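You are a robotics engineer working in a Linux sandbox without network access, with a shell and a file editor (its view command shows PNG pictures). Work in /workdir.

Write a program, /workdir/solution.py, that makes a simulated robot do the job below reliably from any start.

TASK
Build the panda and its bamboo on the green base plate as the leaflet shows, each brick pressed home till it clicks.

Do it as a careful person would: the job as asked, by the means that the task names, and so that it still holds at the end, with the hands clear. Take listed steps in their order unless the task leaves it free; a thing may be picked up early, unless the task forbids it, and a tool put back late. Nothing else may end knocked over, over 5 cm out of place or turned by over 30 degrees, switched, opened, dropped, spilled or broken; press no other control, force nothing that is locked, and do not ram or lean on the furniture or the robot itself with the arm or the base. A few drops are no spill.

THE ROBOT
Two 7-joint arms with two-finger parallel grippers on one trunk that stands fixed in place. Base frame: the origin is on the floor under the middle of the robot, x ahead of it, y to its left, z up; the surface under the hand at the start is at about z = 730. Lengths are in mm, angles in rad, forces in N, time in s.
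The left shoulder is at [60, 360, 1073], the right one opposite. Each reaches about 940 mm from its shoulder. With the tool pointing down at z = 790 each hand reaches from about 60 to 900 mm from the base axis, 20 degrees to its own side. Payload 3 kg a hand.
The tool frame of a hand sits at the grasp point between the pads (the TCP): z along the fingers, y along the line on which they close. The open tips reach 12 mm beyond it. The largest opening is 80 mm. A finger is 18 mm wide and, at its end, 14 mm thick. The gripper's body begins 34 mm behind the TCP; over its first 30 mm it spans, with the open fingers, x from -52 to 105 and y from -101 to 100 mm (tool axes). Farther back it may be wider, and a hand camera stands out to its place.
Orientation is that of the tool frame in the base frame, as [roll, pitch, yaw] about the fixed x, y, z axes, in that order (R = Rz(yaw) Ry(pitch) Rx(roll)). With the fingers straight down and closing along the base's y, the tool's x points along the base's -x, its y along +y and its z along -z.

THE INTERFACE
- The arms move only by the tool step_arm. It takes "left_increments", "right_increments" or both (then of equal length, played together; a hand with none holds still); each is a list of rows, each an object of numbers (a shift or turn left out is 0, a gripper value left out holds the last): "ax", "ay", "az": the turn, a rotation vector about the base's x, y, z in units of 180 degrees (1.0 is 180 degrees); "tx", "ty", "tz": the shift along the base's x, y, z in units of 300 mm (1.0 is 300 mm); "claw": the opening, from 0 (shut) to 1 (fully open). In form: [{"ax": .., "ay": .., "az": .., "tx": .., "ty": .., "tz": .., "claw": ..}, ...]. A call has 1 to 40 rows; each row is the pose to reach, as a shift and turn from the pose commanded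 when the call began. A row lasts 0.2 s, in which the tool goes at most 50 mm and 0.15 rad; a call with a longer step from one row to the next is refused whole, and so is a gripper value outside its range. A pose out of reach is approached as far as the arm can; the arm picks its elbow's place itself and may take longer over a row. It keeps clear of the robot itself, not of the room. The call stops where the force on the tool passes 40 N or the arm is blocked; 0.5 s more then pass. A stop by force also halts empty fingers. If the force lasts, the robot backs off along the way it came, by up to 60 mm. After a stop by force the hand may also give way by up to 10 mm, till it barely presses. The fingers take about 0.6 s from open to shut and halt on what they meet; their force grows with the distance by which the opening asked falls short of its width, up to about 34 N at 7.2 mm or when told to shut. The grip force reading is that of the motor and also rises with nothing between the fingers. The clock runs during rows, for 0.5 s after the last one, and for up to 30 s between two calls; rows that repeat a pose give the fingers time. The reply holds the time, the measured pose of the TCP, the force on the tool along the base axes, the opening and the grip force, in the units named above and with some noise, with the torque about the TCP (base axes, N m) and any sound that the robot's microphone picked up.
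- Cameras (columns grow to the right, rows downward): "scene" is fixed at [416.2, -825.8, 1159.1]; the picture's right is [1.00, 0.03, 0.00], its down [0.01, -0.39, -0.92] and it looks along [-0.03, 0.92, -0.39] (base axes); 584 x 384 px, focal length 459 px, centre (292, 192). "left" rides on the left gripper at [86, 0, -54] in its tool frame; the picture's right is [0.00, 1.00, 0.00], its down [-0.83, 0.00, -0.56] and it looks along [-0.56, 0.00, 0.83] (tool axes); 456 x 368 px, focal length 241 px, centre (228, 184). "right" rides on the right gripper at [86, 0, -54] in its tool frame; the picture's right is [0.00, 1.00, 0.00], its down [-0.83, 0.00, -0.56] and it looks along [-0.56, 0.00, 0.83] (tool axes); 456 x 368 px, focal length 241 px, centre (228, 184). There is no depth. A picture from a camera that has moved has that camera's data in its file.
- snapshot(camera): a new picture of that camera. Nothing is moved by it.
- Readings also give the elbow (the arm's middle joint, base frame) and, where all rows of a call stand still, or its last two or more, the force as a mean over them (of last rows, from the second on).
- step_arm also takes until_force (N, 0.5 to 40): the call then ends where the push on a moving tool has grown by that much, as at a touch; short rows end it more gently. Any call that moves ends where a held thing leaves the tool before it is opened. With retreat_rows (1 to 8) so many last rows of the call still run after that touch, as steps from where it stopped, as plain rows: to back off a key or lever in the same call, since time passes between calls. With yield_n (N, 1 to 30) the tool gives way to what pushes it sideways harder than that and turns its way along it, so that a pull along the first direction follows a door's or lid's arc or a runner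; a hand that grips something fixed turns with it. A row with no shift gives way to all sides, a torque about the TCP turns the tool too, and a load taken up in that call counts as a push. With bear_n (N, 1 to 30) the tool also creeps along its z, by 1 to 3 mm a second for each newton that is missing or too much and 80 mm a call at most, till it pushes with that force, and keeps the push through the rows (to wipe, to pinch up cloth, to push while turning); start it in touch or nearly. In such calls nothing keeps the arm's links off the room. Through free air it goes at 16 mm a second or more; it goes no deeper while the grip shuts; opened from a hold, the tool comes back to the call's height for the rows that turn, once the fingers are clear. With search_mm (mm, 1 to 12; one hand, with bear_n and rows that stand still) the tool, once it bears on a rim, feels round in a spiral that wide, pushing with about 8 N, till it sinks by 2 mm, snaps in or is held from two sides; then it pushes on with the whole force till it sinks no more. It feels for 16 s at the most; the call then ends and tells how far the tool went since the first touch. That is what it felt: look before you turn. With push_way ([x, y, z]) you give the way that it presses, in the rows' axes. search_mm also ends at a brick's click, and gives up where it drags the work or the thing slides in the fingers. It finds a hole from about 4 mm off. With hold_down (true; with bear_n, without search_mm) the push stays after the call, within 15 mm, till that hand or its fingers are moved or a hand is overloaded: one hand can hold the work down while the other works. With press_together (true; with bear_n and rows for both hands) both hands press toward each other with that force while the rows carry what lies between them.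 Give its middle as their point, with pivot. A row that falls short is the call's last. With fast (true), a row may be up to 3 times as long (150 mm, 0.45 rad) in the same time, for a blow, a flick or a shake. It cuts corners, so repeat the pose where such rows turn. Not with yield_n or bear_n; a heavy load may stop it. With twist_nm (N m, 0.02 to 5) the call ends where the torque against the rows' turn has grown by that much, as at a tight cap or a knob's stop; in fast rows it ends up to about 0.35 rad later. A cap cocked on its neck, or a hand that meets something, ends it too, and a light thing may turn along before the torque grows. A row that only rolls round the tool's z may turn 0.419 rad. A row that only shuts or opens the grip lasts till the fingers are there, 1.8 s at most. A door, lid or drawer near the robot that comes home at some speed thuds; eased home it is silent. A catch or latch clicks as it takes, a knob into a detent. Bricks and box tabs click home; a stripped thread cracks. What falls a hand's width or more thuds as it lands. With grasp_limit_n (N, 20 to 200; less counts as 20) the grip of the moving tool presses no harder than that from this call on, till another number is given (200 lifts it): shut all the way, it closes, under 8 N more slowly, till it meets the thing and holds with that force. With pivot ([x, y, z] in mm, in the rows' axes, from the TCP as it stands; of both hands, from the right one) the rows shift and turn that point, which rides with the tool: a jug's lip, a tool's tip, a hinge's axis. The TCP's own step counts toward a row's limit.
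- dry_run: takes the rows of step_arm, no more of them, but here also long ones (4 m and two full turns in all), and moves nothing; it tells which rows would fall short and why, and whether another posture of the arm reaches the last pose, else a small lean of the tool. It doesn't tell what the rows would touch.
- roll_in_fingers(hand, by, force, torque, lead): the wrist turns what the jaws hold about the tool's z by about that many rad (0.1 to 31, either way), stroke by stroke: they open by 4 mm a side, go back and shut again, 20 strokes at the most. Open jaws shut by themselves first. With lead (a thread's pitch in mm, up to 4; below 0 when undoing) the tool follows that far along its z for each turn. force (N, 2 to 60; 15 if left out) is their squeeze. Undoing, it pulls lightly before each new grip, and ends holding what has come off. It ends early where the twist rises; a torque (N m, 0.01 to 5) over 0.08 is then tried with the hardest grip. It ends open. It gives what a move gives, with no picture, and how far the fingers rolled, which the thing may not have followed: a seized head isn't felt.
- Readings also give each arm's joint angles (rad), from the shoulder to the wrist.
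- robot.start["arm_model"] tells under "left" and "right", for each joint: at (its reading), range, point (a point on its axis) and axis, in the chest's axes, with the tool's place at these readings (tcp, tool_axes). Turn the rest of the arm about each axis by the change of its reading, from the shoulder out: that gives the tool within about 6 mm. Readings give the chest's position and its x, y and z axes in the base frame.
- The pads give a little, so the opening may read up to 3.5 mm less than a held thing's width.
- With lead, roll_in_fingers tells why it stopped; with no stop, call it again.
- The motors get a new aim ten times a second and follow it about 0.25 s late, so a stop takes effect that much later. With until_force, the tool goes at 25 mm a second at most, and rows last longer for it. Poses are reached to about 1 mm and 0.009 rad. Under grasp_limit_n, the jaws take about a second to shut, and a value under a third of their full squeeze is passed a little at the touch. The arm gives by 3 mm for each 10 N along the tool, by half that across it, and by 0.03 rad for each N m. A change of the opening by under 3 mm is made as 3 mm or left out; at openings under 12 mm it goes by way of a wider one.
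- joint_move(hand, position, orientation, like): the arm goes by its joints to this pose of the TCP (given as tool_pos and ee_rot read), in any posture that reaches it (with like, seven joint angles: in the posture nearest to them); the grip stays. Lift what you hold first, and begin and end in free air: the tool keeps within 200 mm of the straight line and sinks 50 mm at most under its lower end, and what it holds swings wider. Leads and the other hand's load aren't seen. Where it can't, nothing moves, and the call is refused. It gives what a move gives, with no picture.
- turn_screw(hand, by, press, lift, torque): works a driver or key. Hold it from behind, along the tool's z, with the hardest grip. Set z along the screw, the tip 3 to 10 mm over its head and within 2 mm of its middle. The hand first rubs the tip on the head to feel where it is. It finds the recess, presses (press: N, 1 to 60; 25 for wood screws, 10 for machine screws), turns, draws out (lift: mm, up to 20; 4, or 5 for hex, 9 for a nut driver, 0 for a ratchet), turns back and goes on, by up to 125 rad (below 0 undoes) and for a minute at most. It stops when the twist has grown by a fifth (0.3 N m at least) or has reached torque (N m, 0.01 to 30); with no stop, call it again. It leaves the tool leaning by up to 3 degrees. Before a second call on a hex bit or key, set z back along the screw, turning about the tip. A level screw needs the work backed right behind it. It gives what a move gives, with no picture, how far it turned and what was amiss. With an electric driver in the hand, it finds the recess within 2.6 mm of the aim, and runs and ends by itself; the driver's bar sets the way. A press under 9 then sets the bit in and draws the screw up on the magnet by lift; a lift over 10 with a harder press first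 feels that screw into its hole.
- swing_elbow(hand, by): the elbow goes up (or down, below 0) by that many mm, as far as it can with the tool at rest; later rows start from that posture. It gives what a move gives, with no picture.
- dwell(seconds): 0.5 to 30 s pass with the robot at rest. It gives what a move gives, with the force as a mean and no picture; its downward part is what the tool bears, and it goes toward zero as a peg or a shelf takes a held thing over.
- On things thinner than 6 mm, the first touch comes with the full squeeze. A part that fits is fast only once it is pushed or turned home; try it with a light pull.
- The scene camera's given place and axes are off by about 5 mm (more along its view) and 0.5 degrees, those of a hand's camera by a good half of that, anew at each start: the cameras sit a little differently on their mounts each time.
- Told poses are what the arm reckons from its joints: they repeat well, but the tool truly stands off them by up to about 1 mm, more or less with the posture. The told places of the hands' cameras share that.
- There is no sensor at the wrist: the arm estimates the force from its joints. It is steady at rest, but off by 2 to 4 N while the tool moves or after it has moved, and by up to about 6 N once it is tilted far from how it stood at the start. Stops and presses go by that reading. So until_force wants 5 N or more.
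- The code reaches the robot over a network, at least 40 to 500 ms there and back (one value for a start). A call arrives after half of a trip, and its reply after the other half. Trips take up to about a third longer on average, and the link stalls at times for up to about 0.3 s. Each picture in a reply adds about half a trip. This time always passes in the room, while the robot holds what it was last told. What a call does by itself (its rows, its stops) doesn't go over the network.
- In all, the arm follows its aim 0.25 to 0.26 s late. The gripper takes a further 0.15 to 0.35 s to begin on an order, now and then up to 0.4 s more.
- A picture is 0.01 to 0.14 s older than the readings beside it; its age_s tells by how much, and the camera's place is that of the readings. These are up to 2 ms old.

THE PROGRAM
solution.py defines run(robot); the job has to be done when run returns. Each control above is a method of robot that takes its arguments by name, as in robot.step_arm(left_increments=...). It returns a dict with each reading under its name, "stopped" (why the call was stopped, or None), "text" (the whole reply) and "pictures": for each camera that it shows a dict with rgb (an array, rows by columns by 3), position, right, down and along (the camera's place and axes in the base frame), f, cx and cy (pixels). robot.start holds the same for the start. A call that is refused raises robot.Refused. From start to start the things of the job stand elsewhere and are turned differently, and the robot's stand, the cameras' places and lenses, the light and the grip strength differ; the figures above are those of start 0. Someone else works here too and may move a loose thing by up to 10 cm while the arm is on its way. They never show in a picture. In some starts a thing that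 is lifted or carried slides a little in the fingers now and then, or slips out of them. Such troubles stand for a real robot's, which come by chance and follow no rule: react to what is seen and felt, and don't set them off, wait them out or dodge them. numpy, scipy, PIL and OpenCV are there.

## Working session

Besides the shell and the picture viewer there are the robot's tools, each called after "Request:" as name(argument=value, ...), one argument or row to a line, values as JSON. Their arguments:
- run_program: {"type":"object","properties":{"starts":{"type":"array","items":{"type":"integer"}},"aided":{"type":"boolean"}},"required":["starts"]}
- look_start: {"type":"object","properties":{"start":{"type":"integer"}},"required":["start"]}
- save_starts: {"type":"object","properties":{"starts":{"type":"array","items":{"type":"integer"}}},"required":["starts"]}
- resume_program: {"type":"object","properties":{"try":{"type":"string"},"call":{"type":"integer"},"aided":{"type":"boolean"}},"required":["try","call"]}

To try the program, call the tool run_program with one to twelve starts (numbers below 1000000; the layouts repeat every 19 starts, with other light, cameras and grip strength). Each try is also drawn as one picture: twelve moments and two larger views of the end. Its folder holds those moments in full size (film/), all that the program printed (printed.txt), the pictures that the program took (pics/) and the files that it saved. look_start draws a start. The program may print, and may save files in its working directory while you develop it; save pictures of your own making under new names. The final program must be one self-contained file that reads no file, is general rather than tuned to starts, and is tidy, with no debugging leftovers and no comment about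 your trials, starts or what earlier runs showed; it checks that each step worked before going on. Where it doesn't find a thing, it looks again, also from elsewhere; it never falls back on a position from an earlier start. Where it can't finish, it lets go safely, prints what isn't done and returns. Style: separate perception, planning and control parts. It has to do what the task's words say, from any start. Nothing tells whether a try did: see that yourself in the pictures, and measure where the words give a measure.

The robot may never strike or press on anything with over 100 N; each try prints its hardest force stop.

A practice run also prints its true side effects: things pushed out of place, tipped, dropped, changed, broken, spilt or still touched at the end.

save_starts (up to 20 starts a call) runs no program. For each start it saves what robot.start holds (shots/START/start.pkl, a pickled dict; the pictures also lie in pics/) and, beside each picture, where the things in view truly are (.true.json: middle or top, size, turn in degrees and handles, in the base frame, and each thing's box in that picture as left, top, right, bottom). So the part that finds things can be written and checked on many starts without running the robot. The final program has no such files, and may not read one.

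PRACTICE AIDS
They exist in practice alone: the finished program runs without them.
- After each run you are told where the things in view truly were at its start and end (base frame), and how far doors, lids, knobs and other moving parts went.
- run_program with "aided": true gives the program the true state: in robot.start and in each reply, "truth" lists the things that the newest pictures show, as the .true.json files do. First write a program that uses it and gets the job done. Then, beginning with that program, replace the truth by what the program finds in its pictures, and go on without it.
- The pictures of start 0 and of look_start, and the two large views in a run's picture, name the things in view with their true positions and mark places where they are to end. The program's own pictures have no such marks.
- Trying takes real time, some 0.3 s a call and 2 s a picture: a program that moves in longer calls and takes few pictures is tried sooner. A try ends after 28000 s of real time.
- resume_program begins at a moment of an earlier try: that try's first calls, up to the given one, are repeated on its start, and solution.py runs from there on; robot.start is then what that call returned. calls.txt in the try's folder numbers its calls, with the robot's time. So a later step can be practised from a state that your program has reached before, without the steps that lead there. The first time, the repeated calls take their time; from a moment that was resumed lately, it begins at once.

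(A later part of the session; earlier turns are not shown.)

Request:
run_program(
  starts=[38,55,56,48,24,26,27,28,32,33,35,41],
)

```text
start 38: the program ran to its end; ended at 753 s after 516 calls; force stops 0; side effects: none; picture: runs/028_start38/film.png
truly, at the start (base frame, mm): green base plate middle [515.0, 54.0, 741.0], turned 80.0 degrees; white two-by-two brick middle [341.0, 533.0, 742.0], turned 34.0 degrees; black two-by-four brick middle [335.0, 52.0, 748.0], turned -112.0 degrees; black two-by-four brick middle [626.0, -9.0, 748.0], turned 160.0 degrees; white two-by-two building plate middle [651.0, 280.0, 739.0], turned 8.0 degrees; white two-by-two building plate middle [522.0, 477.0, 740.0], turned -57.0 degrees; white two-by-four brick middle [611.0, 463.0, 748.0], turned -60.0 degrees; black two-by-six brick middle [428.0, -160.0, 748.0], turned -89.0 degrees; white two-by-six brick middle [356.0, -230.0, 748.0], turned -91.0 degrees; white two-by-two brick middle [391.0, -334.0, 748.0], turned 122.0 degrees; black one-by-two brick middle [492.0, 410.0, 748.0], turned 35.0 degrees; black one-by-two brick middle [412.0, 199.0, 748.0], turned 119.0 degrees; white one-by-two brick middle [378.0, -141.0, 748.0], turned 130.0 degrees; white one-by-two brick middle [300.0, 387.0, 748.0], turned 78.0 degrees; white two-by-six brick middle [613.0, -287.0, 748.0], turned 73.0 degrees; black two-by-two brick middle [288.0, -137.0, 748.0], turned 76.0 degrees
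truly, at the end (base frame, mm): green base plate middle [511.0, 53.0, 741.0], turned 81.0 degrees; white two-by-two brick middle [490.0, 24.0, 831.0], turned -9.0 degrees; black two-by-four brick middle [511.0, 53.0, 754.0], turned 171.0 degrees; black two-by-four brick middle [501.0, -10.0, 754.0], turned 171.0 degrees; white two-by-two building plate middle [526.0, 51.0, 767.0], turned -99.0 degrees; white two-by-four brick middle [490.0, 24.0, 773.0], turned -99.0 degrees; black two-by-six brick middle [490.0, 24.0, 793.0], turned -99.0 degrees; white two-by-six brick middle [490.0, 24.0, 812.0], turned -99.0 degrees; black one-by-two brick middle [494.0, 48.0, 831.0], turned -9.0 degrees; black one-by-two brick middle [486.0, 0.0, 831.0], turned -9.0 degrees; white one-by-two brick middle [484.0, -16.0, 831.0], turned 171.0 degrees; white one-by-two brick middle [496.0, 63.0, 831.0], turned -9.0 degrees; white two-by-six brick middle [490.0, 24.0, 850.0], turned 81.0 degrees; black two-by-two brick middle [485.0, -8.0, 869.0], turned 81.0 degrees; black two-by-two brick middle [495.0, 55.0, 869.0], turned -9.0 degrees; green two-by-two brick middle [536.0, 114.0, 754.0], turned 81.0 degrees
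Setback: the fingers missed the brick.
Setback: the fingers missed the brick.
Setback: the fingers missed the brick.

start 55: the program ran to its end; ended at 693 s after 428 calls; force stops 0; side effects: none; picture: runs/028_start55/film.png
truly, at the start (base frame, mm): green base plate middle [574.0, 140.0, 741.0], turned 43.0 degrees; white two-by-two brick middle [609.0, 544.0, 742.0], turned 71.0 degrees; black two-by-four brick middle [648.0, 324.0, 748.0], turned 13.0 degrees; black two-by-four brick middle [610.0, -90.0, 748.0], turned 25.0 degrees; white two-by-two building plate middle [402.0, 291.0, 741.0], turned 104.0 degrees; white two-by-two building plate middle [445.0, 559.0, 735.0], turned -56.0 degrees; white two-by-four brick middle [739.0, 416.0, 748.0], turned -151.0 degrees; black two-by-six brick middle [514.0, -131.0, 748.0], turned -95.0 degrees; white two-by-six brick middle [429.0, -194.0, 748.0], turned 149.0 degrees; white two-by-two brick middle [467.0, -283.0, 748.0], turned -36.0 degrees; black one-by-two brick middle [500.0, 469.0, 748.0], turned -117.0 degrees; black one-by-two brick middle [704.0, 141.0, 748.0], turned -25.0 degrees; white one-by-two brick middle [666.0, 18.0, 748.0], turned -113.0 degrees; white one-by-two brick middle [481.0, 351.0, 748.0], turned 28.0 degrees; white two-by-six brick middle [648.0, -275.0, 748.0], turned 80.0 degrees; black two-by-two brick middle [437.0, -22.0, 748.0], turned -146.0 degrees
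truly, at the end (base frame, mm): green base plate middle [634.0, 189.0, 741.0], turned 44.0 degrees; black two-by-four brick middle [588.0, 145.0, 754.0], turned -46.0 degrees; black two-by-four brick middle [634.0, 189.0, 754.0], turned -46.0 degrees; white two-by-four brick middle [600.0, 178.0, 773.0], turned -136.0 degrees; black two-by-six brick middle [600.0, 178.0, 792.0], turned -136.0 degrees; white two-by-six brick middle [600.0, 178.0, 812.0], turned -136.0 degrees; white two-by-two brick middle [600.0, 178.0, 831.0], turned -46.0 degrees; black one-by-two brick middle [617.0, 195.0, 831.0], turned -46.0 degrees; black one-by-two brick middle [583.0, 162.0, 831.0], turned -46.0 degrees; white one-by-two brick middle [571.0, 150.0, 831.0], turned 134.0 degrees; white one-by-two brick middle [629.0, 206.0, 831.0], turned -46.0 degrees; white two-by-six brick middle [600.0, 178.0, 850.0], turned 44.0 degrees; black two-by-two brick middle [623.0, 200.0, 869.0], turned 134.0 degrees; black two-by-two brick middle [577.0, 156.0, 870.0], turned -136.0 degrees; green two-by-two brick middle [691.0, 222.0, 754.0], turned -46.0 degrees; yellow two-by-two brick middle [691.0, 221.0, 773.0], turned 134.0 degrees

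start 56: the program ran to its end; ended at 798 s after 487 calls; force stops 0; side effects: none; picture: runs/028_start56/film.png
truly, at the start (base frame, mm): green base plate middle [397.0, 105.0, 741.0], turned 151.0 degrees; white two-by-two brick middle [299.0, 423.0, 748.0], turned 85.0 degrees; black two-by-four brick middle [537.0, 269.0, 748.0], turned 32.0 degrees; black two-by-four brick middle [447.0, -19.0, 748.0], turned 147.0 degrees; white two-by-two building plate middle [371.0, 324.0, 741.0], turned 69.0 degrees; white two-by-two building plate middle [436.0, 342.0, 741.0], turned -162.0 degrees; white two-by-four brick middle [638.0, 385.0, 748.0], turned -88.0 degrees; black two-by-six brick middle [554.0, 90.0, 748.0], turned -61.0 degrees; white two-by-six brick middle [528.0, -304.0, 748.0], turned -168.0 degrees; white two-by-two brick middle [319.0, -164.0, 748.0], turned -97.0 degrees; black one-by-two brick middle [527.0, 520.0, 748.0], turned -109.0 degrees; black one-by-two brick middle [415.0, 223.0, 748.0], turned -111.0 degrees; white one-by-two brick middle [449.0, -142.0, 748.0], turned 7.0 degrees; white one-by-two brick middle [463.0, 510.0, 748.0], turned 146.0 degrees; white two-by-six brick middle [628.0, -285.0, 748.0], turned -86.0 degrees; black two-by-two brick middle [293.0, -44.0, 748.0], turned 178.0 degrees
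truly, at the end (base frame, mm): green base plate middle [396.0, 110.0, 741.0], turned 151.0 degrees; black two-by-four brick middle [396.0, 110.0, 754.0], turned 61.0 degrees; black two-by-four brick middle [339.0, 140.0, 754.0], turned -119.0 degrees; white two-by-two building plate middle [332.0, 126.0, 767.0], turned 61.0 degrees; white two-by-two building plate middle [388.0, 96.0, 767.0], turned 151.0 degrees; white two-by-four brick middle [375.0, 139.0, 773.0], turned -29.0 degrees; black two-by-six brick middle [375.0, 139.0, 793.0], turned -29.0 degrees; white two-by-six brick middle [375.0, 139.0, 812.0], turned -29.0 degrees; white two-by-two brick middle [375.0, 139.0, 754.0], turned -29.0 degrees; green two-by-two brick middle [444.0, 65.0, 754.0], turned -29.0 degrees; yellow two-by-two brick middle [444.0, 65.0, 773.0], turned 151.0 degrees

start 48: the program ran to its end; ended at 726 s after 456 calls; force stops 0; side effects: none; picture: runs/028_start48/film.png
truly, at the start (base frame, mm): green base plate middle [480.0, -123.0, 741.0], turned 1.0 degrees; white two-by-two brick middle [522.0, 306.0, 748.0], turned 36.0 degrees; black two-by-four brick middle [535.0, 106.0, 748.0], turned 79.0 degrees; black two-by-four brick middle [686.0, -321.0, 748.0], turned -89.0 degrees; white two-by-two building plate middle [751.0, 139.0, 739.0], turned -109.0 degrees; white two-by-two building plate middle [607.0, 317.0, 741.0], turned -149.0 degrees; white two-by-four brick middle [732.0, 213.0, 748.0], turned -113.0 degrees; black two-by-six brick middle [528.0, -310.0, 748.0], turned -89.0 degrees; white two-by-six brick middle [473.0, -490.0, 748.0], turned -179.0 degrees; white two-by-two brick middle [569.0, -438.0, 748.0], turned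 174.0 degrees; black one-by-two brick middle [552.0, 253.0, 748.0], turned -60.0 degrees; black one-by-two brick middle [385.0, 19.0, 748.0], turned 120.0 degrees; white one-by-two brick middle [722.0, -216.0, 748.0], turned -37.0 degrees; white one-by-two brick middle [406.0, 317.0, 748.0], turned 144.0 degrees; white two-by-six brick middle [723.0, -491.0, 748.0], turned 81.0 degrees; black two-by-two brick middle [649.0, -192.0, 748.0], turned -25.0 degrees
truly, at the end (base frame, mm): green base plate middle [481.0, -122.0, 741.0], turned 3.0 degrees; black two-by-four brick middle [417.0, -125.0, 754.0], turned 93.0 degrees; black two-by-four brick middle [481.0, -122.0, 754.0], turned -87.0 degrees; white two-by-two building plate middle [418.0, -141.0, 767.0], turned -87.0 degrees; white two-by-two building plate middle [482.0, -138.0, 767.0], turned -177.0 degrees; white two-by-four brick middle [448.0, -107.0, 773.0], turned -177.0 degrees; black two-by-six brick middle [448.0, -107.0, 793.0], turned 3.0 degrees; white two-by-six brick middle [448.0, -108.0, 812.0], turned -177.0 degrees; white one-by-two brick middle [488.0, -106.0, 831.0], turned 93.0 degrees; white two-by-six brick middle [448.0, -108.0, 850.0], turned 3.0 degrees; black two-by-two brick middle [416.0, -109.0, 869.0], turned 3.0 degrees; black two-by-two brick middle [480.0, -106.0, 869.0], turned -87.0 degrees; green two-by-two brick middle [546.0, -135.0, 754.0], turned 93.0 degrees; yellow two-by-two brick middle [546.0, -135.0, 773.0], turned 93.0 degrees; green two-by-two brick middle [546.0, -135.0, 793.0], turned 3.0 degrees; yellow sock middle [611.0, 522.0, 753.0], its own corners (two of the hem, then the upper outer ends) [[680.0, 525.0, 740.0], [587.0, 551.0, 756.0], [593.0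, 515.0, 736.0], [588.0, 474.0, 738.0]], the middle of its top edge [644.0, 512.0, 767.0], 32% lying open

start 24: the program ran to its end; ended at 1070 s after 671 calls; force stops 13, the hardest at 49 N; side effects: none; picture: runs/028_start24/film.png
truly, at the start (base frame, mm): green base plate middle [432.0, 101.0, 741.0], turned 91.0 degrees; white two-by-two brick middle [370.0, 581.0, 742.0], turned 18.0 degrees; black two-by-four brick middle [570.0, 122.0, 748.0], turned 150.0 degrees; black two-by-four brick middle [520.0, 14.0, 748.0], turned 108.0 degrees; white two-by-two building plate middle [335.0, 276.0, 741.0], turned 148.0 degrees; white two-by-two building plate middle [398.0, 339.0, 741.0], turned 42.0 degrees; white two-by-four brick middle [652.0, 393.0, 746.0], turned -145.0 degrees; black two-by-six brick middle [439.0, -53.0, 748.0], turned 94.0 degrees; white two-by-six brick middle [520.0, -177.0, 748.0], turned 99.0 degrees; white two-by-two brick middle [296.0, -161.0, 748.0], turned 87.0 degrees; black one-by-two brick middle [330.0, 478.0, 748.0], turned -45.0 degrees; black one-by-two brick middle [316.0, 135.0, 748.0], turned 48.0 degrees; white one-by-two brick middle [630.0, -149.0, 748.0], turned 135.0 degrees; white one-by-two brick middle [432.0, 550.0, 742.0], turned 167.0 degrees; white two-by-six brick middle [575.0, -276.0, 748.0], turned 152.0 degrees; black two-by-two brick middle [461.0, -146.0, 748.0], turned 161.0 degrees
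truly, at the end (base frame, mm): green base plate middle [437.0, 106.0, 741.0], turned 91.0 degrees; white two-by-two brick middle [424.0, 73.0, 831.0], turned -89.0 degrees; black two-by-four brick middle [437.0, 106.0, 754.0], turned -179.0 degrees; black two-by-four brick middle [438.0, 42.0, 754.0], turned -179.0 degrees; white two-by-two building plate middle [454.0, 42.0, 767.0], turned -179.0 degrees; white two-by-four brick middle [422.0, 73.0, 774.0], turned 91.0 degrees; black two-by-six brick middle [423.0, 73.0, 793.0], turned 91.0 degrees; white two-by-six brick middle [423.0, 73.0, 812.0], turned 91.0 degrees; white two-by-two brick middle [422.0, 73.0, 754.0], turned 91.0 degrees; white one-by-two brick middle [424.0, 33.0, 831.0], turned -179.0 degrees; white one-by-two brick middle [423.0, 113.0, 831.0], turned 1.0 degrees; white two-by-six brick middle [424.0, 73.0, 851.0], turned -89.0 degrees; black two-by-two brick middle [426.0, 41.0, 870.0], turned -179.0 degrees; black two-by-two brick middle [425.0, 105.0, 870.0], turned -179.0 degrees; green two-by-two brick middle [452.0, 170.0, 754.0], turned 91.0 degrees; yellow two-by-two brick middle [452.0, 170.0, 773.0], turned -179.0 degrees
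Setback: the fingers missed the brick.
Setback: the brick slipped out of the fingers.
Not done: the click of 4 of the bricks that are in place.

start 26: the program ran to its end; ended at 816 s after 492 calls; force stops 0; side effects: none; picture: runs/028_start26/film.png
truly, at the start (base frame, mm): green base plate middle [580.0, -132.0, 741.0], turned -90.0 degrees; white two-by-two brick middle [614.0, 393.0, 748.0], turned 158.0 degrees; black two-by-four brick middle [563.0, 131.0, 748.0], turned -143.0 degrees; black two-by-four brick middle [721.0, -132.0, 748.0], turned -118.0 degrees; white two-by-two building plate middle [669.0, -20.0, 741.0], turned -30.0 degrees; white two-by-two building plate middle [593.0, 267.0, 741.0], turned 55.0 degrees; white two-by-four brick middle [768.0, 356.0, 745.0], turned -140.0 degrees; black two-by-six brick middle [447.0, 69.0, 748.0], turned -50.0 degrees; white two-by-six brick middle [442.0, -367.0, 748.0], turned 125.0 degrees; white two-by-two brick middle [563.0, -318.0, 748.0], turned 120.0 degrees; black one-by-two brick middle [401.0, 339.0, 748.0], turned -12.0 degrees; black one-by-two brick middle [746.0, 136.0, 746.0], turned 142.0 degrees; white one-by-two brick middle [413.0, -22.0, 748.0], turned -13.0 degrees; white one-by-two brick middle [523.0, 442.0, 742.0], turned 8.0 degrees; white two-by-six brick middle [700.0, -402.0, 748.0], turned 175.0 degrees; black two-by-two brick middle [422.0, -230.0, 748.0], turned 158.0 degrees
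truly, at the end (base frame, mm): green base plate middle [570.0, -128.0, 741.0], turned -93.0 degrees; black two-by-four brick middle [570.0, -128.0, 754.0], turned 177.0 degrees; black two-by-four brick middle [567.0, -192.0, 754.0], turned -3.0 degrees; white two-by-two building plate middle [583.0, -193.0, 767.0], turned -3.0 degrees; white two-by-four brick middle [553.0, -159.0, 773.0], turned 87.0 degrees; black two-by-six brick middle [553.0, -159.0, 793.0], turned -93.0 degrees; white two-by-six brick middle [553.0, -159.0, 812.0], turned 87.0 degrees; white two-by-two brick middle [553.0, -159.0, 754.0], turned 87.0 degrees; black one-by-two brick middle [551.0, -183.0, 831.0], turned -3.0 degrees; white one-by-two brick middle [550.0, -199.0, 831.0], turned -3.0 degrees; white one-by-two brick middle [555.0, -119.0, 831.0], turned 177.0 degrees; white two-by-six brick middle [553.0, -159.0, 850.0], turned -93.0 degrees; black two-by-two brick middle [551.0, -191.0, 869.0], turned 177.0 degrees; green two-by-two brick middle [590.0, -65.0, 754.0], turned 177.0 degrees; yellow two-by-two brick middle [590.0, -65.0, 773.0], turned -93.0 degrees; green two-by-two brick middle [590.0, -65.0, 792.0], turned 177.0 degrees

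start 27: the program ran to its end; ended at 769 s after 446 calls; force stops 1, the hardest at 42 N; side effects: none; picture: runs/028_start27/film.png
truly, at the start (base frame, mm): green base plate middle [438.0, -213.0, 741.0], turned -176.0 degrees; white two-by-two brick middle [471.0, 218.0, 748.0], turned 134.0 degrees; black two-by-four brick middle [614.0, 103.0, 748.0], turned -120.0 degrees; black two-by-four brick middle [610.0, -273.0, 748.0], turned -29.0 degrees; white two-by-two building plate middle [583.0, 30.0, 741.0], turned -4.0 degrees; white two-by-two building plate middle [400.0, 318.0, 741.0], turned -154.0 degrees; white two-by-four brick middle [532.0, 377.0, 747.0], turned 144.0 degrees; black two-by-six brick middle [566.0, -179.0, 748.0], turned -76.0 degrees; white two-by-six brick middle [416.0, -435.0, 748.0], turned -1.0 degrees; white two-by-two brick middle [499.0, -459.0, 748.0], turned 81.0 degrees; black one-by-two brick middle [319.0, 203.0, 748.0], turned -126.0 degrees; black one-by-two brick middle [433.0, 109.0, 748.0], turned 172.0 degrees; white one-by-two brick middle [304.0, -248.0, 748.0], turned 11.0 degrees; white one-by-two brick middle [322.0, 345.0, 748.0], turned -167.0 degrees; white two-by-six brick middle [607.0, -437.0, 748.0], turned -55.0 degrees; black two-by-two brick middle [597.0, -17.0, 748.0], turned 97.0 degrees
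truly, at the end (base frame, mm): green base plate middle [437.0, -211.0, 741.0], turned -175.0 degrees; white two-by-two brick middle [404.0, -198.0, 831.0], turned -175.0 degrees; black two-by-four brick middle [437.0, -211.0, 754.0], turned -85.0 degrees; black two-by-four brick middle [373.0, -217.0, 754.0], turned 95.0 degrees; white two-by-two building plate middle [375.0, -233.0, 767.0], turned 6.0 degrees; white two-by-two building plate middle [439.0, -227.0, 767.0], turned -175.0 degrees; white two-by-four brick middle [404.0, -198.0, 773.0], turned 5.0 degrees; black two-by-six brick middle [404.0, -198.0, 793.0], turned -175.0 degrees; white two-by-six brick middle [404.0, -198.0, 812.0], turned 5.0 degrees; white two-by-two brick middle [404.0, -198.0, 754.0], turned 95.0 degrees; black one-by-two brick middle [428.0, -196.0, 831.0], turned -85.0 degrees; black one-by-two brick middle [380.0, -200.0, 831.0], turned -85.0 degrees; white one-by-two brick middle [444.0, -194.0, 831.0], turned 96.0 degrees; white one-by-two brick middle [364.0, -202.0, 831.0], turned 95.0 degrees; white two-by-six brick middle [404.0, -198.0, 850.0], turned 5.0 degrees; black two-by-two brick middle [372.0, -201.0, 870.0], turned -174.0 degrees

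start 28: the program ran to its end; ended at 1047 s after 598 calls; force stops 1, the hardest at 40 N; side effects: none; picture: runs/028_start28/film.png
truly, at the start (base frame, mm): green base plate middle [409.0, -72.0, 741.0], turned -105.0 degrees; white two-by-two brick middle [462.0, 489.0, 745.0], turned -105.0 degrees; black two-by-four brick middle [488.0, 196.0, 748.0], turned 129.0 degrees; black two-by-four brick middle [294.0, 2.0, 748.0], turned -179.0 degrees; white two-by-two building plate middle [561.0, 221.0, 741.0], turned 2.0 degrees; white two-by-two building plate middle [391.0, 487.0, 739.0], turned -140.0 degrees; white two-by-four brick middle [531.0, 432.0, 748.0], turned -153.0 degrees; black two-by-six brick middle [589.0, -52.0, 748.0], turned -69.0 degrees; white two-by-six brick middle [319.0, -244.0, 748.0], turned 76.0 degrees; white two-by-two brick middle [382.0, -334.0, 748.0], turned -159.0 degrees; black one-by-two brick middle [247.0, 447.0, 748.0], turned 122.0 degrees; black one-by-two brick middle [539.0, 132.0, 748.0], turned -161.0 degrees; white one-by-two brick middle [520.0, -141.0, 748.0], turned 37.0 degrees; white one-by-two brick middle [268.0, 379.0, 748.0], turned -120.0 degrees; white two-by-six brick middle [530.0, -295.0, 748.0], turned -94.0 degrees; black two-by-two brick middle [546.0, 88.0, 748.0], turned 5.0 degrees
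truly, at the end (base frame, mm): green base plate middle [410.0, -68.0, 741.0], turned -104.0 degrees; white two-by-two brick middle [387.0, -95.0, 831.0], turned 166.0 degrees; black two-by-four brick middle [410.0, -68.0, 754.0], turned 166.0 degrees; black two-by-four brick middle [394.0, -130.0, 754.0], turned 166.0 degrees; white two-by-two building plate middle [410.0, -134.0, 767.0], turned 76.0 degrees; white two-by-four brick middle [387.0, -95.0, 773.0], turned -104.0 degrees; black two-by-six brick middle [387.0, -95.0, 793.0], turned -104.0 degrees; white two-by-six brick middle [387.0, -95.0, 812.0], turned 76.0 degrees; white two-by-two brick middle [387.0, -95.0, 754.0], turned 166.0 degrees; white one-by-two brick middle [378.0, -134.0, 831.0], turned -14.0 degrees; white two-by-six brick middle [388.0, -95.0, 850.0], turned -104.0 degrees; black two-by-two brick middle [380.0, -126.0, 870.0], turned 76.0 degrees; black two-by-two brick middle [396.0, -64.0, 870.0], turned 166.0 degrees; green two-by-two brick middle [441.0, -10.0, 754.0], turned -104.0 degrees; yellow two-by-two brick middle [442.0, -10.0, 773.0], turned 166.0 degrees; green two-by-two brick middle [442.0, -10.0, 792.0], turned -15.0 degrees
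Not done: the click of 1 of the bricks that are in place.

start 32: the program crashed; ended at 1062 s after 533 calls; force stops 2, the hardest at 40 N; side effects: panda is still touched; picture: runs/028_start32/film.png
truly, at the start (base frame, mm): green base plate middle [515.0, 146.0, 741.0], turned 70.0 degrees; white two-by-two brick middle [599.0, 518.0, 746.0], turned 123.0 degrees; black two-by-four brick middle [729.0, 262.0, 748.0], turned -27.0 degrees; black two-by-four brick middle [678.0, 26.0, 748.0], turned 134.0 degrees; white two-by-two building plate middle [640.0, 306.0, 741.0], turned 18.0 degrees; white two-by-two building plate middle [614.0, 444.0, 741.0], turned 26.0 degrees; white two-by-four brick middle [744.0, 497.0, 748.0], turned 0.0 degrees; black two-by-six brick middle [704.0, 112.0, 748.0], turned 4.0 degrees; white two-by-six brick middle [523.0, -306.0, 748.0], turned 85.0 degrees; white two-by-two brick middle [439.0, -266.0, 748.0], turned 165.0 degrees; black one-by-two brick middle [521.0, 456.0, 748.0], turned -142.0 degrees; black one-by-two brick middle [595.0, 288.0, 748.0], turned -106.0 degrees; white one-by-two brick middle [380.0, 86.0, 747.0], turned 145.0 degrees; white one-by-two brick middle [478.0, 348.0, 748.0], turned -176.0 degrees; white two-by-six brick middle [690.0, -267.0, 748.0], turned 2.0 degrees; black two-by-two brick middle [655.0, 195.0, 748.0], turned -153.0 degrees
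truly, at the end (base frame, mm): green base plate middle [771.0, 392.0, 893.0], turned 22.0 degrees; white two-by-two brick middle [734.0, 393.0, 982.0], turned 113.0 degrees; black two-by-four brick middle [771.0, 392.0, 906.0], turned -68.0 degrees; black two-by-four brick middle [712.0, 367.0, 904.0], turned 112.0 degrees; white two-by-two building plate middle [718.0, 352.0, 917.0], turned -68.0 degrees; white two-by-two building plate middle [777.0, 377.0, 918.0], turned 22.0 degrees; white two-by-four brick middle [735.0, 394.0, 924.0], turned -158.0 degrees; black two-by-six brick middle [735.0, 393.0, 944.0], turned -158.0 degrees; white two-by-six brick middle [734.0, 392.0, 1001.0], turned 23.0 degrees; black one-by-two brick middle [756.0, 402.0, 982.0], turned 112.0 degrees; black one-by-two brick middle [712.0, 383.0, 981.0], turned 113.0 degrees; white one-by-two brick middle [697.0, 377.0, 981.0], turned 113.0 degrees; white one-by-two brick middle [771.0, 408.0, 983.0], turned 113.0 degrees; white two-by-six brick middle [734.0, 393.0, 963.0], turned 23.0 degrees; black two-by-two brick middle [704.0, 379.0, 1020.0], turned 112.0 degrees; black two-by-two brick middle [763.0, 404.0, 1021.0], turned 113.0 degrees
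Setback: the base plate isn't to be found.
Setback: the left hand was stopped on its way.
Setback: the base plate isn't to be found.
Setback: the left hand was stopped on its way.
Setback: the base plate isn't to be found.
Setback: the base plate isn't to be found.
too many setbacks

start 33: the program ran to its end; ended at 1205 s after 611 calls; force stops 0; side effects: none; picture: runs/028_start33/film.png
truly, at the start (base frame, mm): green base plate middle [600.0, -48.0, 741.0], turned -80.0 degrees; white two-by-two brick middle [622.0, 428.0, 746.0], turned 111.0 degrees; black two-by-four brick middle [485.0, 157.0, 748.0], turned 123.0 degrees; black two-by-four brick middle [740.0, 133.0, 748.0], turned 33.0 degrees; white two-by-two building plate middle [607.0, 166.0, 741.0], turned -36.0 degrees; white two-by-two building plate middle [629.0, 273.0, 741.0], turned 152.0 degrees; white two-by-four brick middle [763.0, 274.0, 748.0], turned 66.0 degrees; black two-by-six brick middle [747.0, -88.0, 748.0], turned 125.0 degrees; white two-by-six brick middle [484.0, -363.0, 748.0], turned 101.0 degrees; white two-by-two brick middle [592.0, -401.0, 748.0], turned 109.0 degrees; black one-by-two brick middle [483.0, 269.0, 748.0], turned -173.0 degrees; black one-by-two brick middle [449.0, -121.0, 748.0], turned -30.0 degrees; white one-by-two brick middle [562.0, 110.0, 748.0], turned 2.0 degrees; white one-by-two brick middle [473.0, 472.0, 742.0], turned 98.0 degrees; white two-by-six brick middle [720.0, -355.0, 748.0], turned 114.0 degrees; black two-by-two brick middle [753.0, 28.0, 748.0], turned 167.0 degrees
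truly, at the end (base frame, mm): green base plate middle [601.0, -48.0, 741.0], turned -80.0 degrees; black two-by-four brick middle [601.0, -48.0, 754.0], turned -170.0 degrees; black two-by-four brick middle [613.0, -111.0, 754.0], turned 10.0 degrees; white two-by-two building plate middle [629.0, -109.0, 767.0], turned 10.0 degrees; white two-by-four brick middle [591.0, -83.0, 773.0], turned 100.0 degrees; black two-by-six brick middle [591.0, -83.0, 792.0], turned 100.0 degrees; white two-by-two brick middle [591.0, -83.0, 754.0], turned 100.0 degrees; white two-by-six brick middle [591.0, -83.0, 812.0], turned 100.0 degrees; green two-by-two brick middle [606.0, 17.0, 754.0], turned -80.0 degrees; yellow two-by-two brick middle [606.0, 17.0, 773.0], turned -80.0 degrees; green two-by-two brick middle [606.0, 17.0, 793.0], turned 10.0 degrees
Not done: the click of 1 of the bricks that are in place.

start 35: the program ran to its end; ended at 852 s after 502 calls; force stops 0; side effects: none; picture: runs/028_start35/film.png
truly, at the start (base frame, mm): green base plate middle [505.0, 87.0, 741.0], turned 91.0 degrees; white two-by-two brick middle [572.0, 517.0, 748.0], turned -6.0 degrees; black two-by-four brick middle [514.0, 232.0, 748.0], turned 79.0 degrees; black two-by-four brick middle [375.0, 74.0, 748.0], turned 152.0 degrees; white two-by-two building plate middle [679.0, 133.0, 741.0], turned -179.0 degrees; white two-by-two building plate middle [476.0, 408.0, 741.0], turned -6.0 degrees; white two-by-four brick middle [675.0, 503.0, 748.0], turned -93.0 degrees; black two-by-six brick middle [607.0, 121.0, 748.0], turned 72.0 degrees; white two-by-six brick middle [385.0, -255.0, 748.0], turned -167.0 degrees; white two-by-two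 brick middle [556.0, -223.0, 748.0], turned 163.0 degrees; black one-by-two brick middle [407.0, 504.0, 748.0], turned 25.0 degrees; black one-by-two brick middle [663.0, 257.0, 748.0], turned -166.0 degrees; white one-by-two brick middle [324.0, 10.0, 746.0], turned 42.0 degrees; white one-by-two brick middle [524.0, 381.0, 748.0], turned 34.0 degrees; white two-by-six brick middle [644.0, -227.0, 748.0], turned 122.0 degrees; black two-by-two brick middle [587.0, -102.0, 748.0], turned -163.0 degrees
truly, at the end (base frame, mm): green base plate middle [501.0, 93.0, 741.0], turned 90.0 degrees; white two-by-two brick middle [485.0, 61.0, 831.0], turned -90.0 degrees; black two-by-four brick middle [501.0, 93.0, 754.0], turned 0.0 degrees; black two-by-four brick middle [501.0, 29.0, 754.0], turned -180.0 degrees; white two-by-two building plate middle [517.0, 93.0, 767.0], turned 0.0 degrees; white two-by-four brick middle [485.0, 61.0, 773.0], turned -90.0 degrees; black two-by-six brick middle [485.0, 61.0, 793.0], turned 90.0 degrees; white two-by-six brick middle [485.0, 61.0, 850.0], turned -90.0 degrees; white two-by-two brick middle [485.0, 61.0, 754.0], turned -180.0 degrees; black one-by-two brick middle [485.0, 85.0, 831.0], turned 0.0 degrees; black one-by-two brick middle [485.0, 37.0, 831.0], turned -180.0 degrees; white one-by-two brick middle [485.0, 101.0, 831.0], turned 0.0 degrees; white two-by-six brick middle [485.0, 61.0, 812.0], turned 90.0 degrees; black two-by-two brick middle [485.0, 29.0, 869.0], turned 180.0 degrees; black two-by-two brick middle [485.0, 93.0, 869.0], turned 0.0 degrees; green two-by-two brick middle [517.0, 157.0, 754.0], turned 90.0 degrees

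start 41: the program ran to its end; ended at 684 s after 414 calls; force stops 0; side effects: none; picture: runs/028_start41/film.png
truly, at the start (base frame, mm): green base plate middle [484.0, -49.0, 741.0], turned 157.0 degrees; white two-by-two brick middle [411.0, 344.0, 748.0], turned -122.0 degrees; black two-by-four brick middle [457.0, 182.0, 748.0], turned 73.0 degrees; black two-by-four brick middle [718.0, -171.0, 748.0], turned 10.0 degrees; white two-by-two building plate middle [691.0, 160.0, 741.0], turned -124.0 degrees; white two-by-two building plate middle [402.0, 419.0, 741.0], turned -40.0 degrees; white two-by-four brick middle [680.0, 395.0, 748.0], turned -40.0 degrees; black two-by-six brick middle [413.0, -173.0, 748.0], turned -174.0 degrees; white two-by-six brick middle [594.0, -395.0, 748.0], turned 106.0 degrees; white two-by-two brick middle [433.0, -369.0, 748.0], turned -88.0 degrees; black one-by-two brick middle [535.0, 315.0, 748.0], turned -98.0 degrees; black one-by-two brick middle [449.0, 65.0, 748.0], turned -90.0 degrees; white one-by-two brick middle [638.0, 56.0, 748.0], turned -107.0 degrees; white one-by-two brick middle [577.0, 310.0, 748.0], turned -124.0 degrees; white two-by-six brick middle [690.0, -383.0, 748.0], turned 117.0 degrees; black two-by-two brick middle [720.0, 26.0, 748.0], turned -57.0 degrees
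truly, at the end (base frame, mm): green base plate middle [477.0, -50.0, 741.0], turned 156.0 degrees; white two-by-two brick middle [500.0, -77.0, 831.0], turned -114.0 degrees; black two-by-four brick middle [477.0, -50.0, 754.0], turned 66.0 degrees; white two-by-two building plate middle [542.0, -62.0, 767.0], turned 156.0 degrees; white two-by-two building plate middle [483.0, -36.0, 767.0], turned -24.0 degrees; white two-by-four brick middle [499.0, -78.0, 773.0], turned -24.0 degrees; black two-by-six brick middle [500.0, -78.0, 793.0], turned 156.0 degrees; white two-by-six brick middle [500.0, -78.0, 812.0], turned 156.0 degrees; black one-by-two brick middle [478.0, -68.0, 831.0], turned -114.0 degrees; black one-by-two brick middle [522.0, -87.0, 831.0], turned -114.0 degrees; white one-by-two brick middle [463.0, -61.0, 831.0], turned -114.0 degrees; white two-by-six brick middle [500.0, -77.0, 850.0], turned 156.0 degrees; black two-by-two brick middle [529.0, -90.0, 869.0], turned -114.0 degrees; black two-by-two brick middle [471.0, -64.0, 870.0], turned -114.0 degrees; green two-by-two brick middle [425.0, -10.0, 754.0], turned 66.0 degrees; yellow two-by-two brick middle [425.0, -10.0, 773.0], turned -114.0 degrees
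```

```bash
cd /workdir && ./net 028 && ./st 028 | cut -c1-420
```

```text
028_start24 . . . . . . . . . . . . . . -1 -1 -1 -1 -1 -4 pops 7
028_start26 . . . . . . . . . . . . . . . . . . . . pops 2
028_start27 . . . . . . . . . . . . . . . . . . . . pops 0
028_start28 . . . . . . . . . . . . . . -1 -1 -1 -1 -1 -1 pops 5
028_start32 . . . . . . . . . . . . . . -3 -3 pops 5
028_start33 . . . . . . . . . . . . . . -1 -1 -1 -1 -1 -1 pops 3
028_start35 . . . . . . . . . . . . . . . . . . . . pops 0
028_start38 . . . . . . . . . . . . . . . . . . . . pops 1
028_start41 . . . . . . . . . . . . . . . . . . . . pops 0
028_start48 . . . . . . . . . . . . . . . . . . . . pops 2
028_start55 . . . . . . . . . . . . . . . . . . . . pops 0
028_start56 . . . . . . . . . . . . . . . . . . . . pops 0
028_start24
 8 W2x2 L !fingers missed the brick EXT L p(-0.3 -0.6 3.7) HANGT p(0.1 -0.7 2) CLICK k[8]0.1 67s
12 W1x2 L !brick slipped out of the EXT L p(0.2 -0.2 -0.1) CLICK k[12]0.0 66s
13 W2x6 R slid(-0.4 4.6 0.4) p(-0.4 -0.1 1.9) r1.5 r0.8 POP k k CLICK k[13]0.1 k k k[13]0.0 k k k[13]-0.1 85s
14 B2x2 R CLICK p(0.2 0.2 0.4) k[14]-0.1 k[14]-0.1 k[14]0.0 k k[13]0.1 54s
15 B2x2 L CLICK p(-0.3 1.2 0.3) k[15]0.2 k[15]0.2 k[15]0.2 k[14]0.2 k[13]0.3 61s
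16 G2x2 L p(-0.5 0.3 3.8) HANGT p(-0.2 0.3 2.8) CLICK k k[16]0.1 k k[16]0.2 k k[16]0.1 k[15]0.8 k[14]0.4 k[13]0.5 82s
17 O2x2 L slid(1.4 5.7 0) CLICK p(0.1 0.1 0.2) k k[17]-0.0 k k[17]0.2 k k[17]-0.0 k[15]0.3 k[14]0.1 k[13]0.4 82s
18 G2x2 L p(-0.4 0.2 4.2) HANGF p(-1 -0.4 4.5) HANGF p(0.7 -0.6 4.7) p(0.6 0.4 4.5) CLICK p(-0.3 -0.2 0.2) POP CLICK k k[18]0.5 k k[18]0.3 k POP k[18]1.0 k[15]0.8 POP, POP, POP k[14]1.1 CLICK POP k[13]1.8 CLICK k k[18]0.2 k[15]2.0 k[14]1.8 k[13]1.9 k k[18]0.2 k[15]2.2 k[14]1.7 k[13]1.8 164s
19 E2x2
028_start26
 4 W2x2p L POP slid(-0.1 -2.6 0.1) p(0.7 -0.1 4.8) CLICK p(-1.6 1.1 4.6) HANGF POP, CLICK p(0.9 0.7 4.9) p(-0.6 1.9 4.7) p(-0 -0.5 5) p(-1.4 0.5 4) HANGT p(-1.7 -0.7 3.1) CLICK k[4]-0.0 86s
 6 B2x6 L p(-0 -0.7 3.8) r3.8 r3.8 r3.7 r3.7 HANGF p(-2.3 -0.6 4.2) r4.2 r4.2 r4.2 r4.1 HANGF p(0.3 -0.8 4.3) r4.2 r1.6 r0.9 CLICK k[6]0.2 63s
13 W2x6 R slid(-0.1 3.3 -0.6) p(0.6 0.3 3) r2.7 r2 r1.6 r0.7 slid(0.1 -0.2 21.3) k k CLICK k[13]-0.1 51s
19 E2x2
028_start27
 0 W2x2 R p(-0.3 -0.9 4.6) p(-1.3 -0.6 4.8) CLICK p(0.5 -0.4 1) 59s
 7 W2x6 R p(-0.4 -0.8 4.6) r4.7 r4.4 r4.6 r4.2 p(-2.2 0 4.5) r4.3 r4 r4.1 r3.9 slid(0.2 -0.7 -12.2) p(0.8 0.5 4.4) r4.2 r4 r4 r1.8 HANGT p(2.7 0.6 2.5) CLICK k[7]0.1 67s
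19 E2x2
028_start28
 4 W2x2p L slid(-0.1 -2.4 0) p(0.1 0.7 4.1) p(-0.8 0.8 1.4) CLICK k[4]-0.2 38s
 7 W2x6 L p(-0.3 0.5 3.1) r2.8 r1.9 r1.6 r1 slid(0.3 -0.1 24.8) k CLICK k[7]0.1 37s
11 W1x2 L p(-0.7 -0 3.8) HANGF slid(0.8 0.5 60.3) p(0.2 0 2.8) CLICK 30s
12 W1x2 L CLICK p(0.3 -0.2 -0.1) POP k[12]-1.7 k[12]-1.6 k[12]-1.4 CLICK k[11]-1.9 48s
13 W2x6 R p(0.1 0.7 3.1) r2.3 r0.8 POP, CLICK k k k[13]-0.1 k k k[13]0.1 k k k[13]0.0 84s
14 B2x2 R slid(-0.2 -1.4 0.1) CLICK p(0.4 -0.3 0.7) k[14]0.0 k[14]0.2 k[14]0.3 k POP, CLICK k[13]-0.1 54s
15 B2x2 L POP, CLICK p(0.2 0.4 4.7) POP p(-0.9 0.3 4.4) HANGF CLICK p(1.1 0.1 0.1) k[15]-1.6 k[15]-1.6 k[15]-1.5 CLICK k[14]-1.8 k[13]-1.7 78s
16 G2x2 L CLICK p(0.8 0.2 0.7) k k[16]-2.2 k k[16]-1.9 k k[16]-2.1 k[15]-1.9 k[14]-1.9 k[13]-1.8 85s
17 O2x2 L CLICK p(0.6 -0.2 0.1) k k[17]-2.0 k k[17]-2.0 k k[17]-2.0 k[15]-1.3 k[14]-1.8 k[13]-1.6 88s
18 G2x2 L slid(-2.3 2.2 0.1) CLICK p(0.3 0.1 0.3) k k[18]-1.9 k k[18]-1.9 k k[18]-1.9 k[15]-1.7 k[14]-1.8 k[13]-2.1 k k[18]-2.0 k[15]-1.7 k[14]-1.9 k[13]-1.6 k k[18]-2.1 k[15]-1.6 k[14]-1.8 k[13]-1.5 156s
19 E2x2
028_start32
 0 W2x2 SHUTIN R-reloc down R CLICK p(-0.6 0.1 0.2) 69s
 7 W2x6 R p(-0.1 0.4 3.1) r3 r2.7 r2.2 r1.6 HANGT p(0.9 -1.7 0.2) k k CLICK k[7]-0.1 62s
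 8 W2x2 L-reloc down L p(0.1 -1 4) HANGF p(-0.7 -0.1 4.4) HANGF CLICK p(0.1 -0 0.1) 78s
13 W2x6 R p(0.2 -0.3 3.1) r3 r2.8 r2.5 r2 slid(-0.9 -0.3 -19) HANGT p(-0.8 -0.4 -1.1) k k POP, POP, POP k[13]0.0 CLICK k k k[13]0.2 k k k[13]0.0 108s
14 B2x2 L p(-0.3 -0.6 4.4) HANGF p(-1.2 0.4 0.7) CLICK k[14]-0.1 k[14]-0.3 POP, POP k[14]-0.1 CLICK, CLICK k k[13]0.2 81s
15 B2x2 L p(0 0 5.8) p(-1 -0.4 5.9) SEARCH SEARCH SEARCH SEARCH SEARCH SEARCH !base plate isn't to be f CLICK !left hand was stopped on SEARCH SEARCH SEARCH SEARCH SEARCH SEARCH !base plate isn't to be f SEARCH SEARCH SEARCH !left hand was stopped on SEARCH SEARCH SEARCH SEARCH !base plate isn't to be f SEARCH SEARCH SEARCH SEARCH SEARCH SEARCH !base plate isn't to be f SEARCH SEARCH SEARCH SEARCH SEARCH SEARCH !base
028_start33
 4 W2x2p L slid(-3.1 -3.4 0) down L slid(-0.1 -2.3 -0) p(0.2 0.6 1) CLICK k[4]0.1 49s
 7 W2x6 R p(0.4 0.1 2.7) r2.5 r2.1 r2 r0.9 k k CLICK k[7]-0.1 49s
13 W2x6 R p(0.4 0.5 3.2) r3 r2.7 r2.5 r2.1 HANGT p(-0.3 -0 -1) k k POP, CLICK k[13]0.3 k k k[13]0.2 k k k[13]0.1 100s
14 B2x2 R CLICK p(-0 -0.8 0.9) k[14]0.2 k[14]0.1 k[14]0.3 k POP, CLICK k[13]0.2 60s
15 B2x2 L p(-0.4 -0.6 5) p(-1.1 0.2 4.4) CLICK p(0.7 0.1 3.7) POP, CLICK k[15]0.4 k[15]0.2 k[15]0.2 k[14]0.1 k[13]0.2 86s
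16 G2x2 R NONE EXT L CLICK p(0.5 -0.3 0.4) k k[16]-0.2 k k[16]-0.1 k k[16]-0.0 k[15]0.1 k[14]0.2 k[13]0.2 139s
17 O2x2 L CLICK p(0.3 0.2 0.1) k k[17]0.1 k k[17]0.1 k k[17]0.1 k[15]0.1 k[14]0.2 k[13]0.3 94s
18 G2x2 L CLICK p(0.2 0 -0.2) k k[18]-0.1 k k[18]0.1 k k[18]-0.2 k[15]0.0 k[14]0.2 k[13]0.2 k k[18]-0.2 k[15]0.2 k[14]0.1 k[13]0.0 k k[18]-0.1 k[15]0.4 k[14]0.2 k[13]0.3 177s
19 E2x2
028_start35
 0 W2x2 SHUTIN R-reloc down R p(-1 -0.3 4.7) CLICK k[0]0.0 69s
 8 W2x2 L p(-0.3 -0.4 3.9) HANGF p(-1.2 -0 3.9) HANGF CLICK p(-0.5 -0 -0) 51s
11 W1x2 L NONE EXT L CLICK p(0.7 -0.3 -0.1) 57s
13 W2x6 L p(0.2 0.3 3.1) r3.1 r2.4 r2.4 r1.6 k CLICK k[13]0.0 42s
14 B2x2 L p(-0.7 -1 4.6) p(-1.5 -0.6 4.9) p(1.1 -1 5) CLICK p(0 0.1 0.8) 51s
15 B2x2 L p(-0.4 -0.6 4.8) p(-0.5 -0.1 3.7) HANGF CLICK p(0.7 -0.5 0.8) 48s
19 E2x2
028_start38
 0 W2x2 R p(-1 0.1 4.4) HANGF p(-1.4 -0.1 4.5) HANGF p(1 -0.2 4.3) HANGF CLICK p(-1 0.8 0) 71s
 5 W2x2p L-reloc !fingers missed the brick EXT L-reloc !fingers missed the brick EXT L-reloc !fingers missed the brick EXT L-reloc down L CLICK p(0.6 -0.1 -0.2) 139s
 7 W2x6 L p(0.2 0 2.8) r2.6 r2 r1.5 r0.4 CLICK, POP, CLICK k[7]0.2 28s
 8 W2x2 L p(-1.1 1 4.1) HANGF p(-1.3 0.5 3.9) HANGF p(0.6 0.8 4.1) HANGF p(-0.5 1.4 3.9) HANGF CLICK p(-0.3 -0.9 -0.2) 54s
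13 W2x6 R-reloc down R p(0 0.3 2.9) r2.6 r2 r1.7 r1 k k CLICK k[13]0.3 59s
14 B2x2 R p(0.3 0.7 4.5) CLICK p(-0.5 -0.3 0.5) 28s
19 E2x2
028_start41
 6 B2x6 L p(0.6 -0.4 4.4) r4.2 r3.5 r3.2 r2.5 slid(-0.1 -2.2 0.3) CLICK p(0.3 0.2 -0.9) 32s
 7 W2x6 R slid(0.7 -0.2 -0.8) p(0 0.2 1.5) r1.4 r1.1 HANGT p(0.7 -0.1 2.1) k k CLICK k[7]-0.3 55s
13 W2x6 R p(0.1 -0.6 2.6) r2.4 r1.8 r1.3 r0.7 k k CLICK k[13]0.1 55s
19 E2x2
028_start48
 0 W2x2 R CLICK p(-0.2 0.4 0.2) POP CLICK k[0]0.0 52s
12 W1x2 L p(-0.4 0.5 4.9) p(-0.6 -0 0.7) CLICK k[12]0.1 41s
14 B2x2 R p(-0.3 0.8 3.8) HANGF p(-1.8 0.6 3.5) HANGF p(0.8 0.2 3.9) HANGF p(-0.7 1.1 3.6) HANGF CLICK p(-0 -0.5 -0.2) 54s
15 B2x2 L POP CLICK p(-0.3 0.2 -0.1) k[15]0.0 k[15]0.1 k[15]0.1 CLICK k[14]0.4 49s
19 E2x2
028_start55
 0 W2x2 SHUTIN L-reloc down L CLICK p(0.2 -0.4 0.4) 63s
 7 W2x6 L p(-0 0.3 1.2) slid(0 -1.8 -0.4) HANGT p(-0.7 -0.6 2) k k CLICK k[7]0.2 43s
13 W2x6 R p(-0.6 -0.4 2.8) r2.6 r1.9 r1.4 r1 slid(0.6 -1.5 -17) HANGT p(-0.4 -0.1 2.5) k k k[13]0.3 CLICK k[13]0.3 62s
19 E2x2
028_start56
10 B1x2 L-reloc down L slid(-0.1 -1.6 0) p(0.4 0.6 4.6) p(-0.6 -0.3 1.1) slid(15.8 0.8 -0) CLICK k[10]0.0 60s
11 W1x2 L slid(-0 -2 0) p(0.9 -0.3 5.1) p(0.2 0.4 1.3) CLICK k[11]0.1 38s
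14 B2x2 R p(-0.3 0.5 4) HANGF p(-1.9 0.2 4.4) HANGF p(0.6 0.1 4.3) HANGF p(-0.7 1.3 4.3) HANGF p(-0.2 -1 4.4) p(-1.2 1.1 4.9) p(1.7 0.4 4.6) down R CLICK p(-0.7 0.3 -0.3) 101s
19 E2x2
```

```bash
cd /workdir; ls; wc -l src/*
```

```text
base.py
debug.py
dev.py
exp1.py
exp2.py
exp3.py
hs.py
lg
mk.sh
net
pics
res.py
runs
sheet.py
shots
solution.py
src
st
start0
t.py
t2.py
v
x_head.py
x_press.py
x_q.py
x_reach.py
x_res.py
x_retreat.py
   201 src/a_model.py
   313 src/b_edges.py
   151 src/c_colour.py
   122 src/d_table.py
   296 src/e_locate.py
   172 src/h_path.py
   326 src/i_grips.py
   168 src/m_arm.py
   204 src/n_scout.py
   353 src/o_builder.py
  2306 total
```

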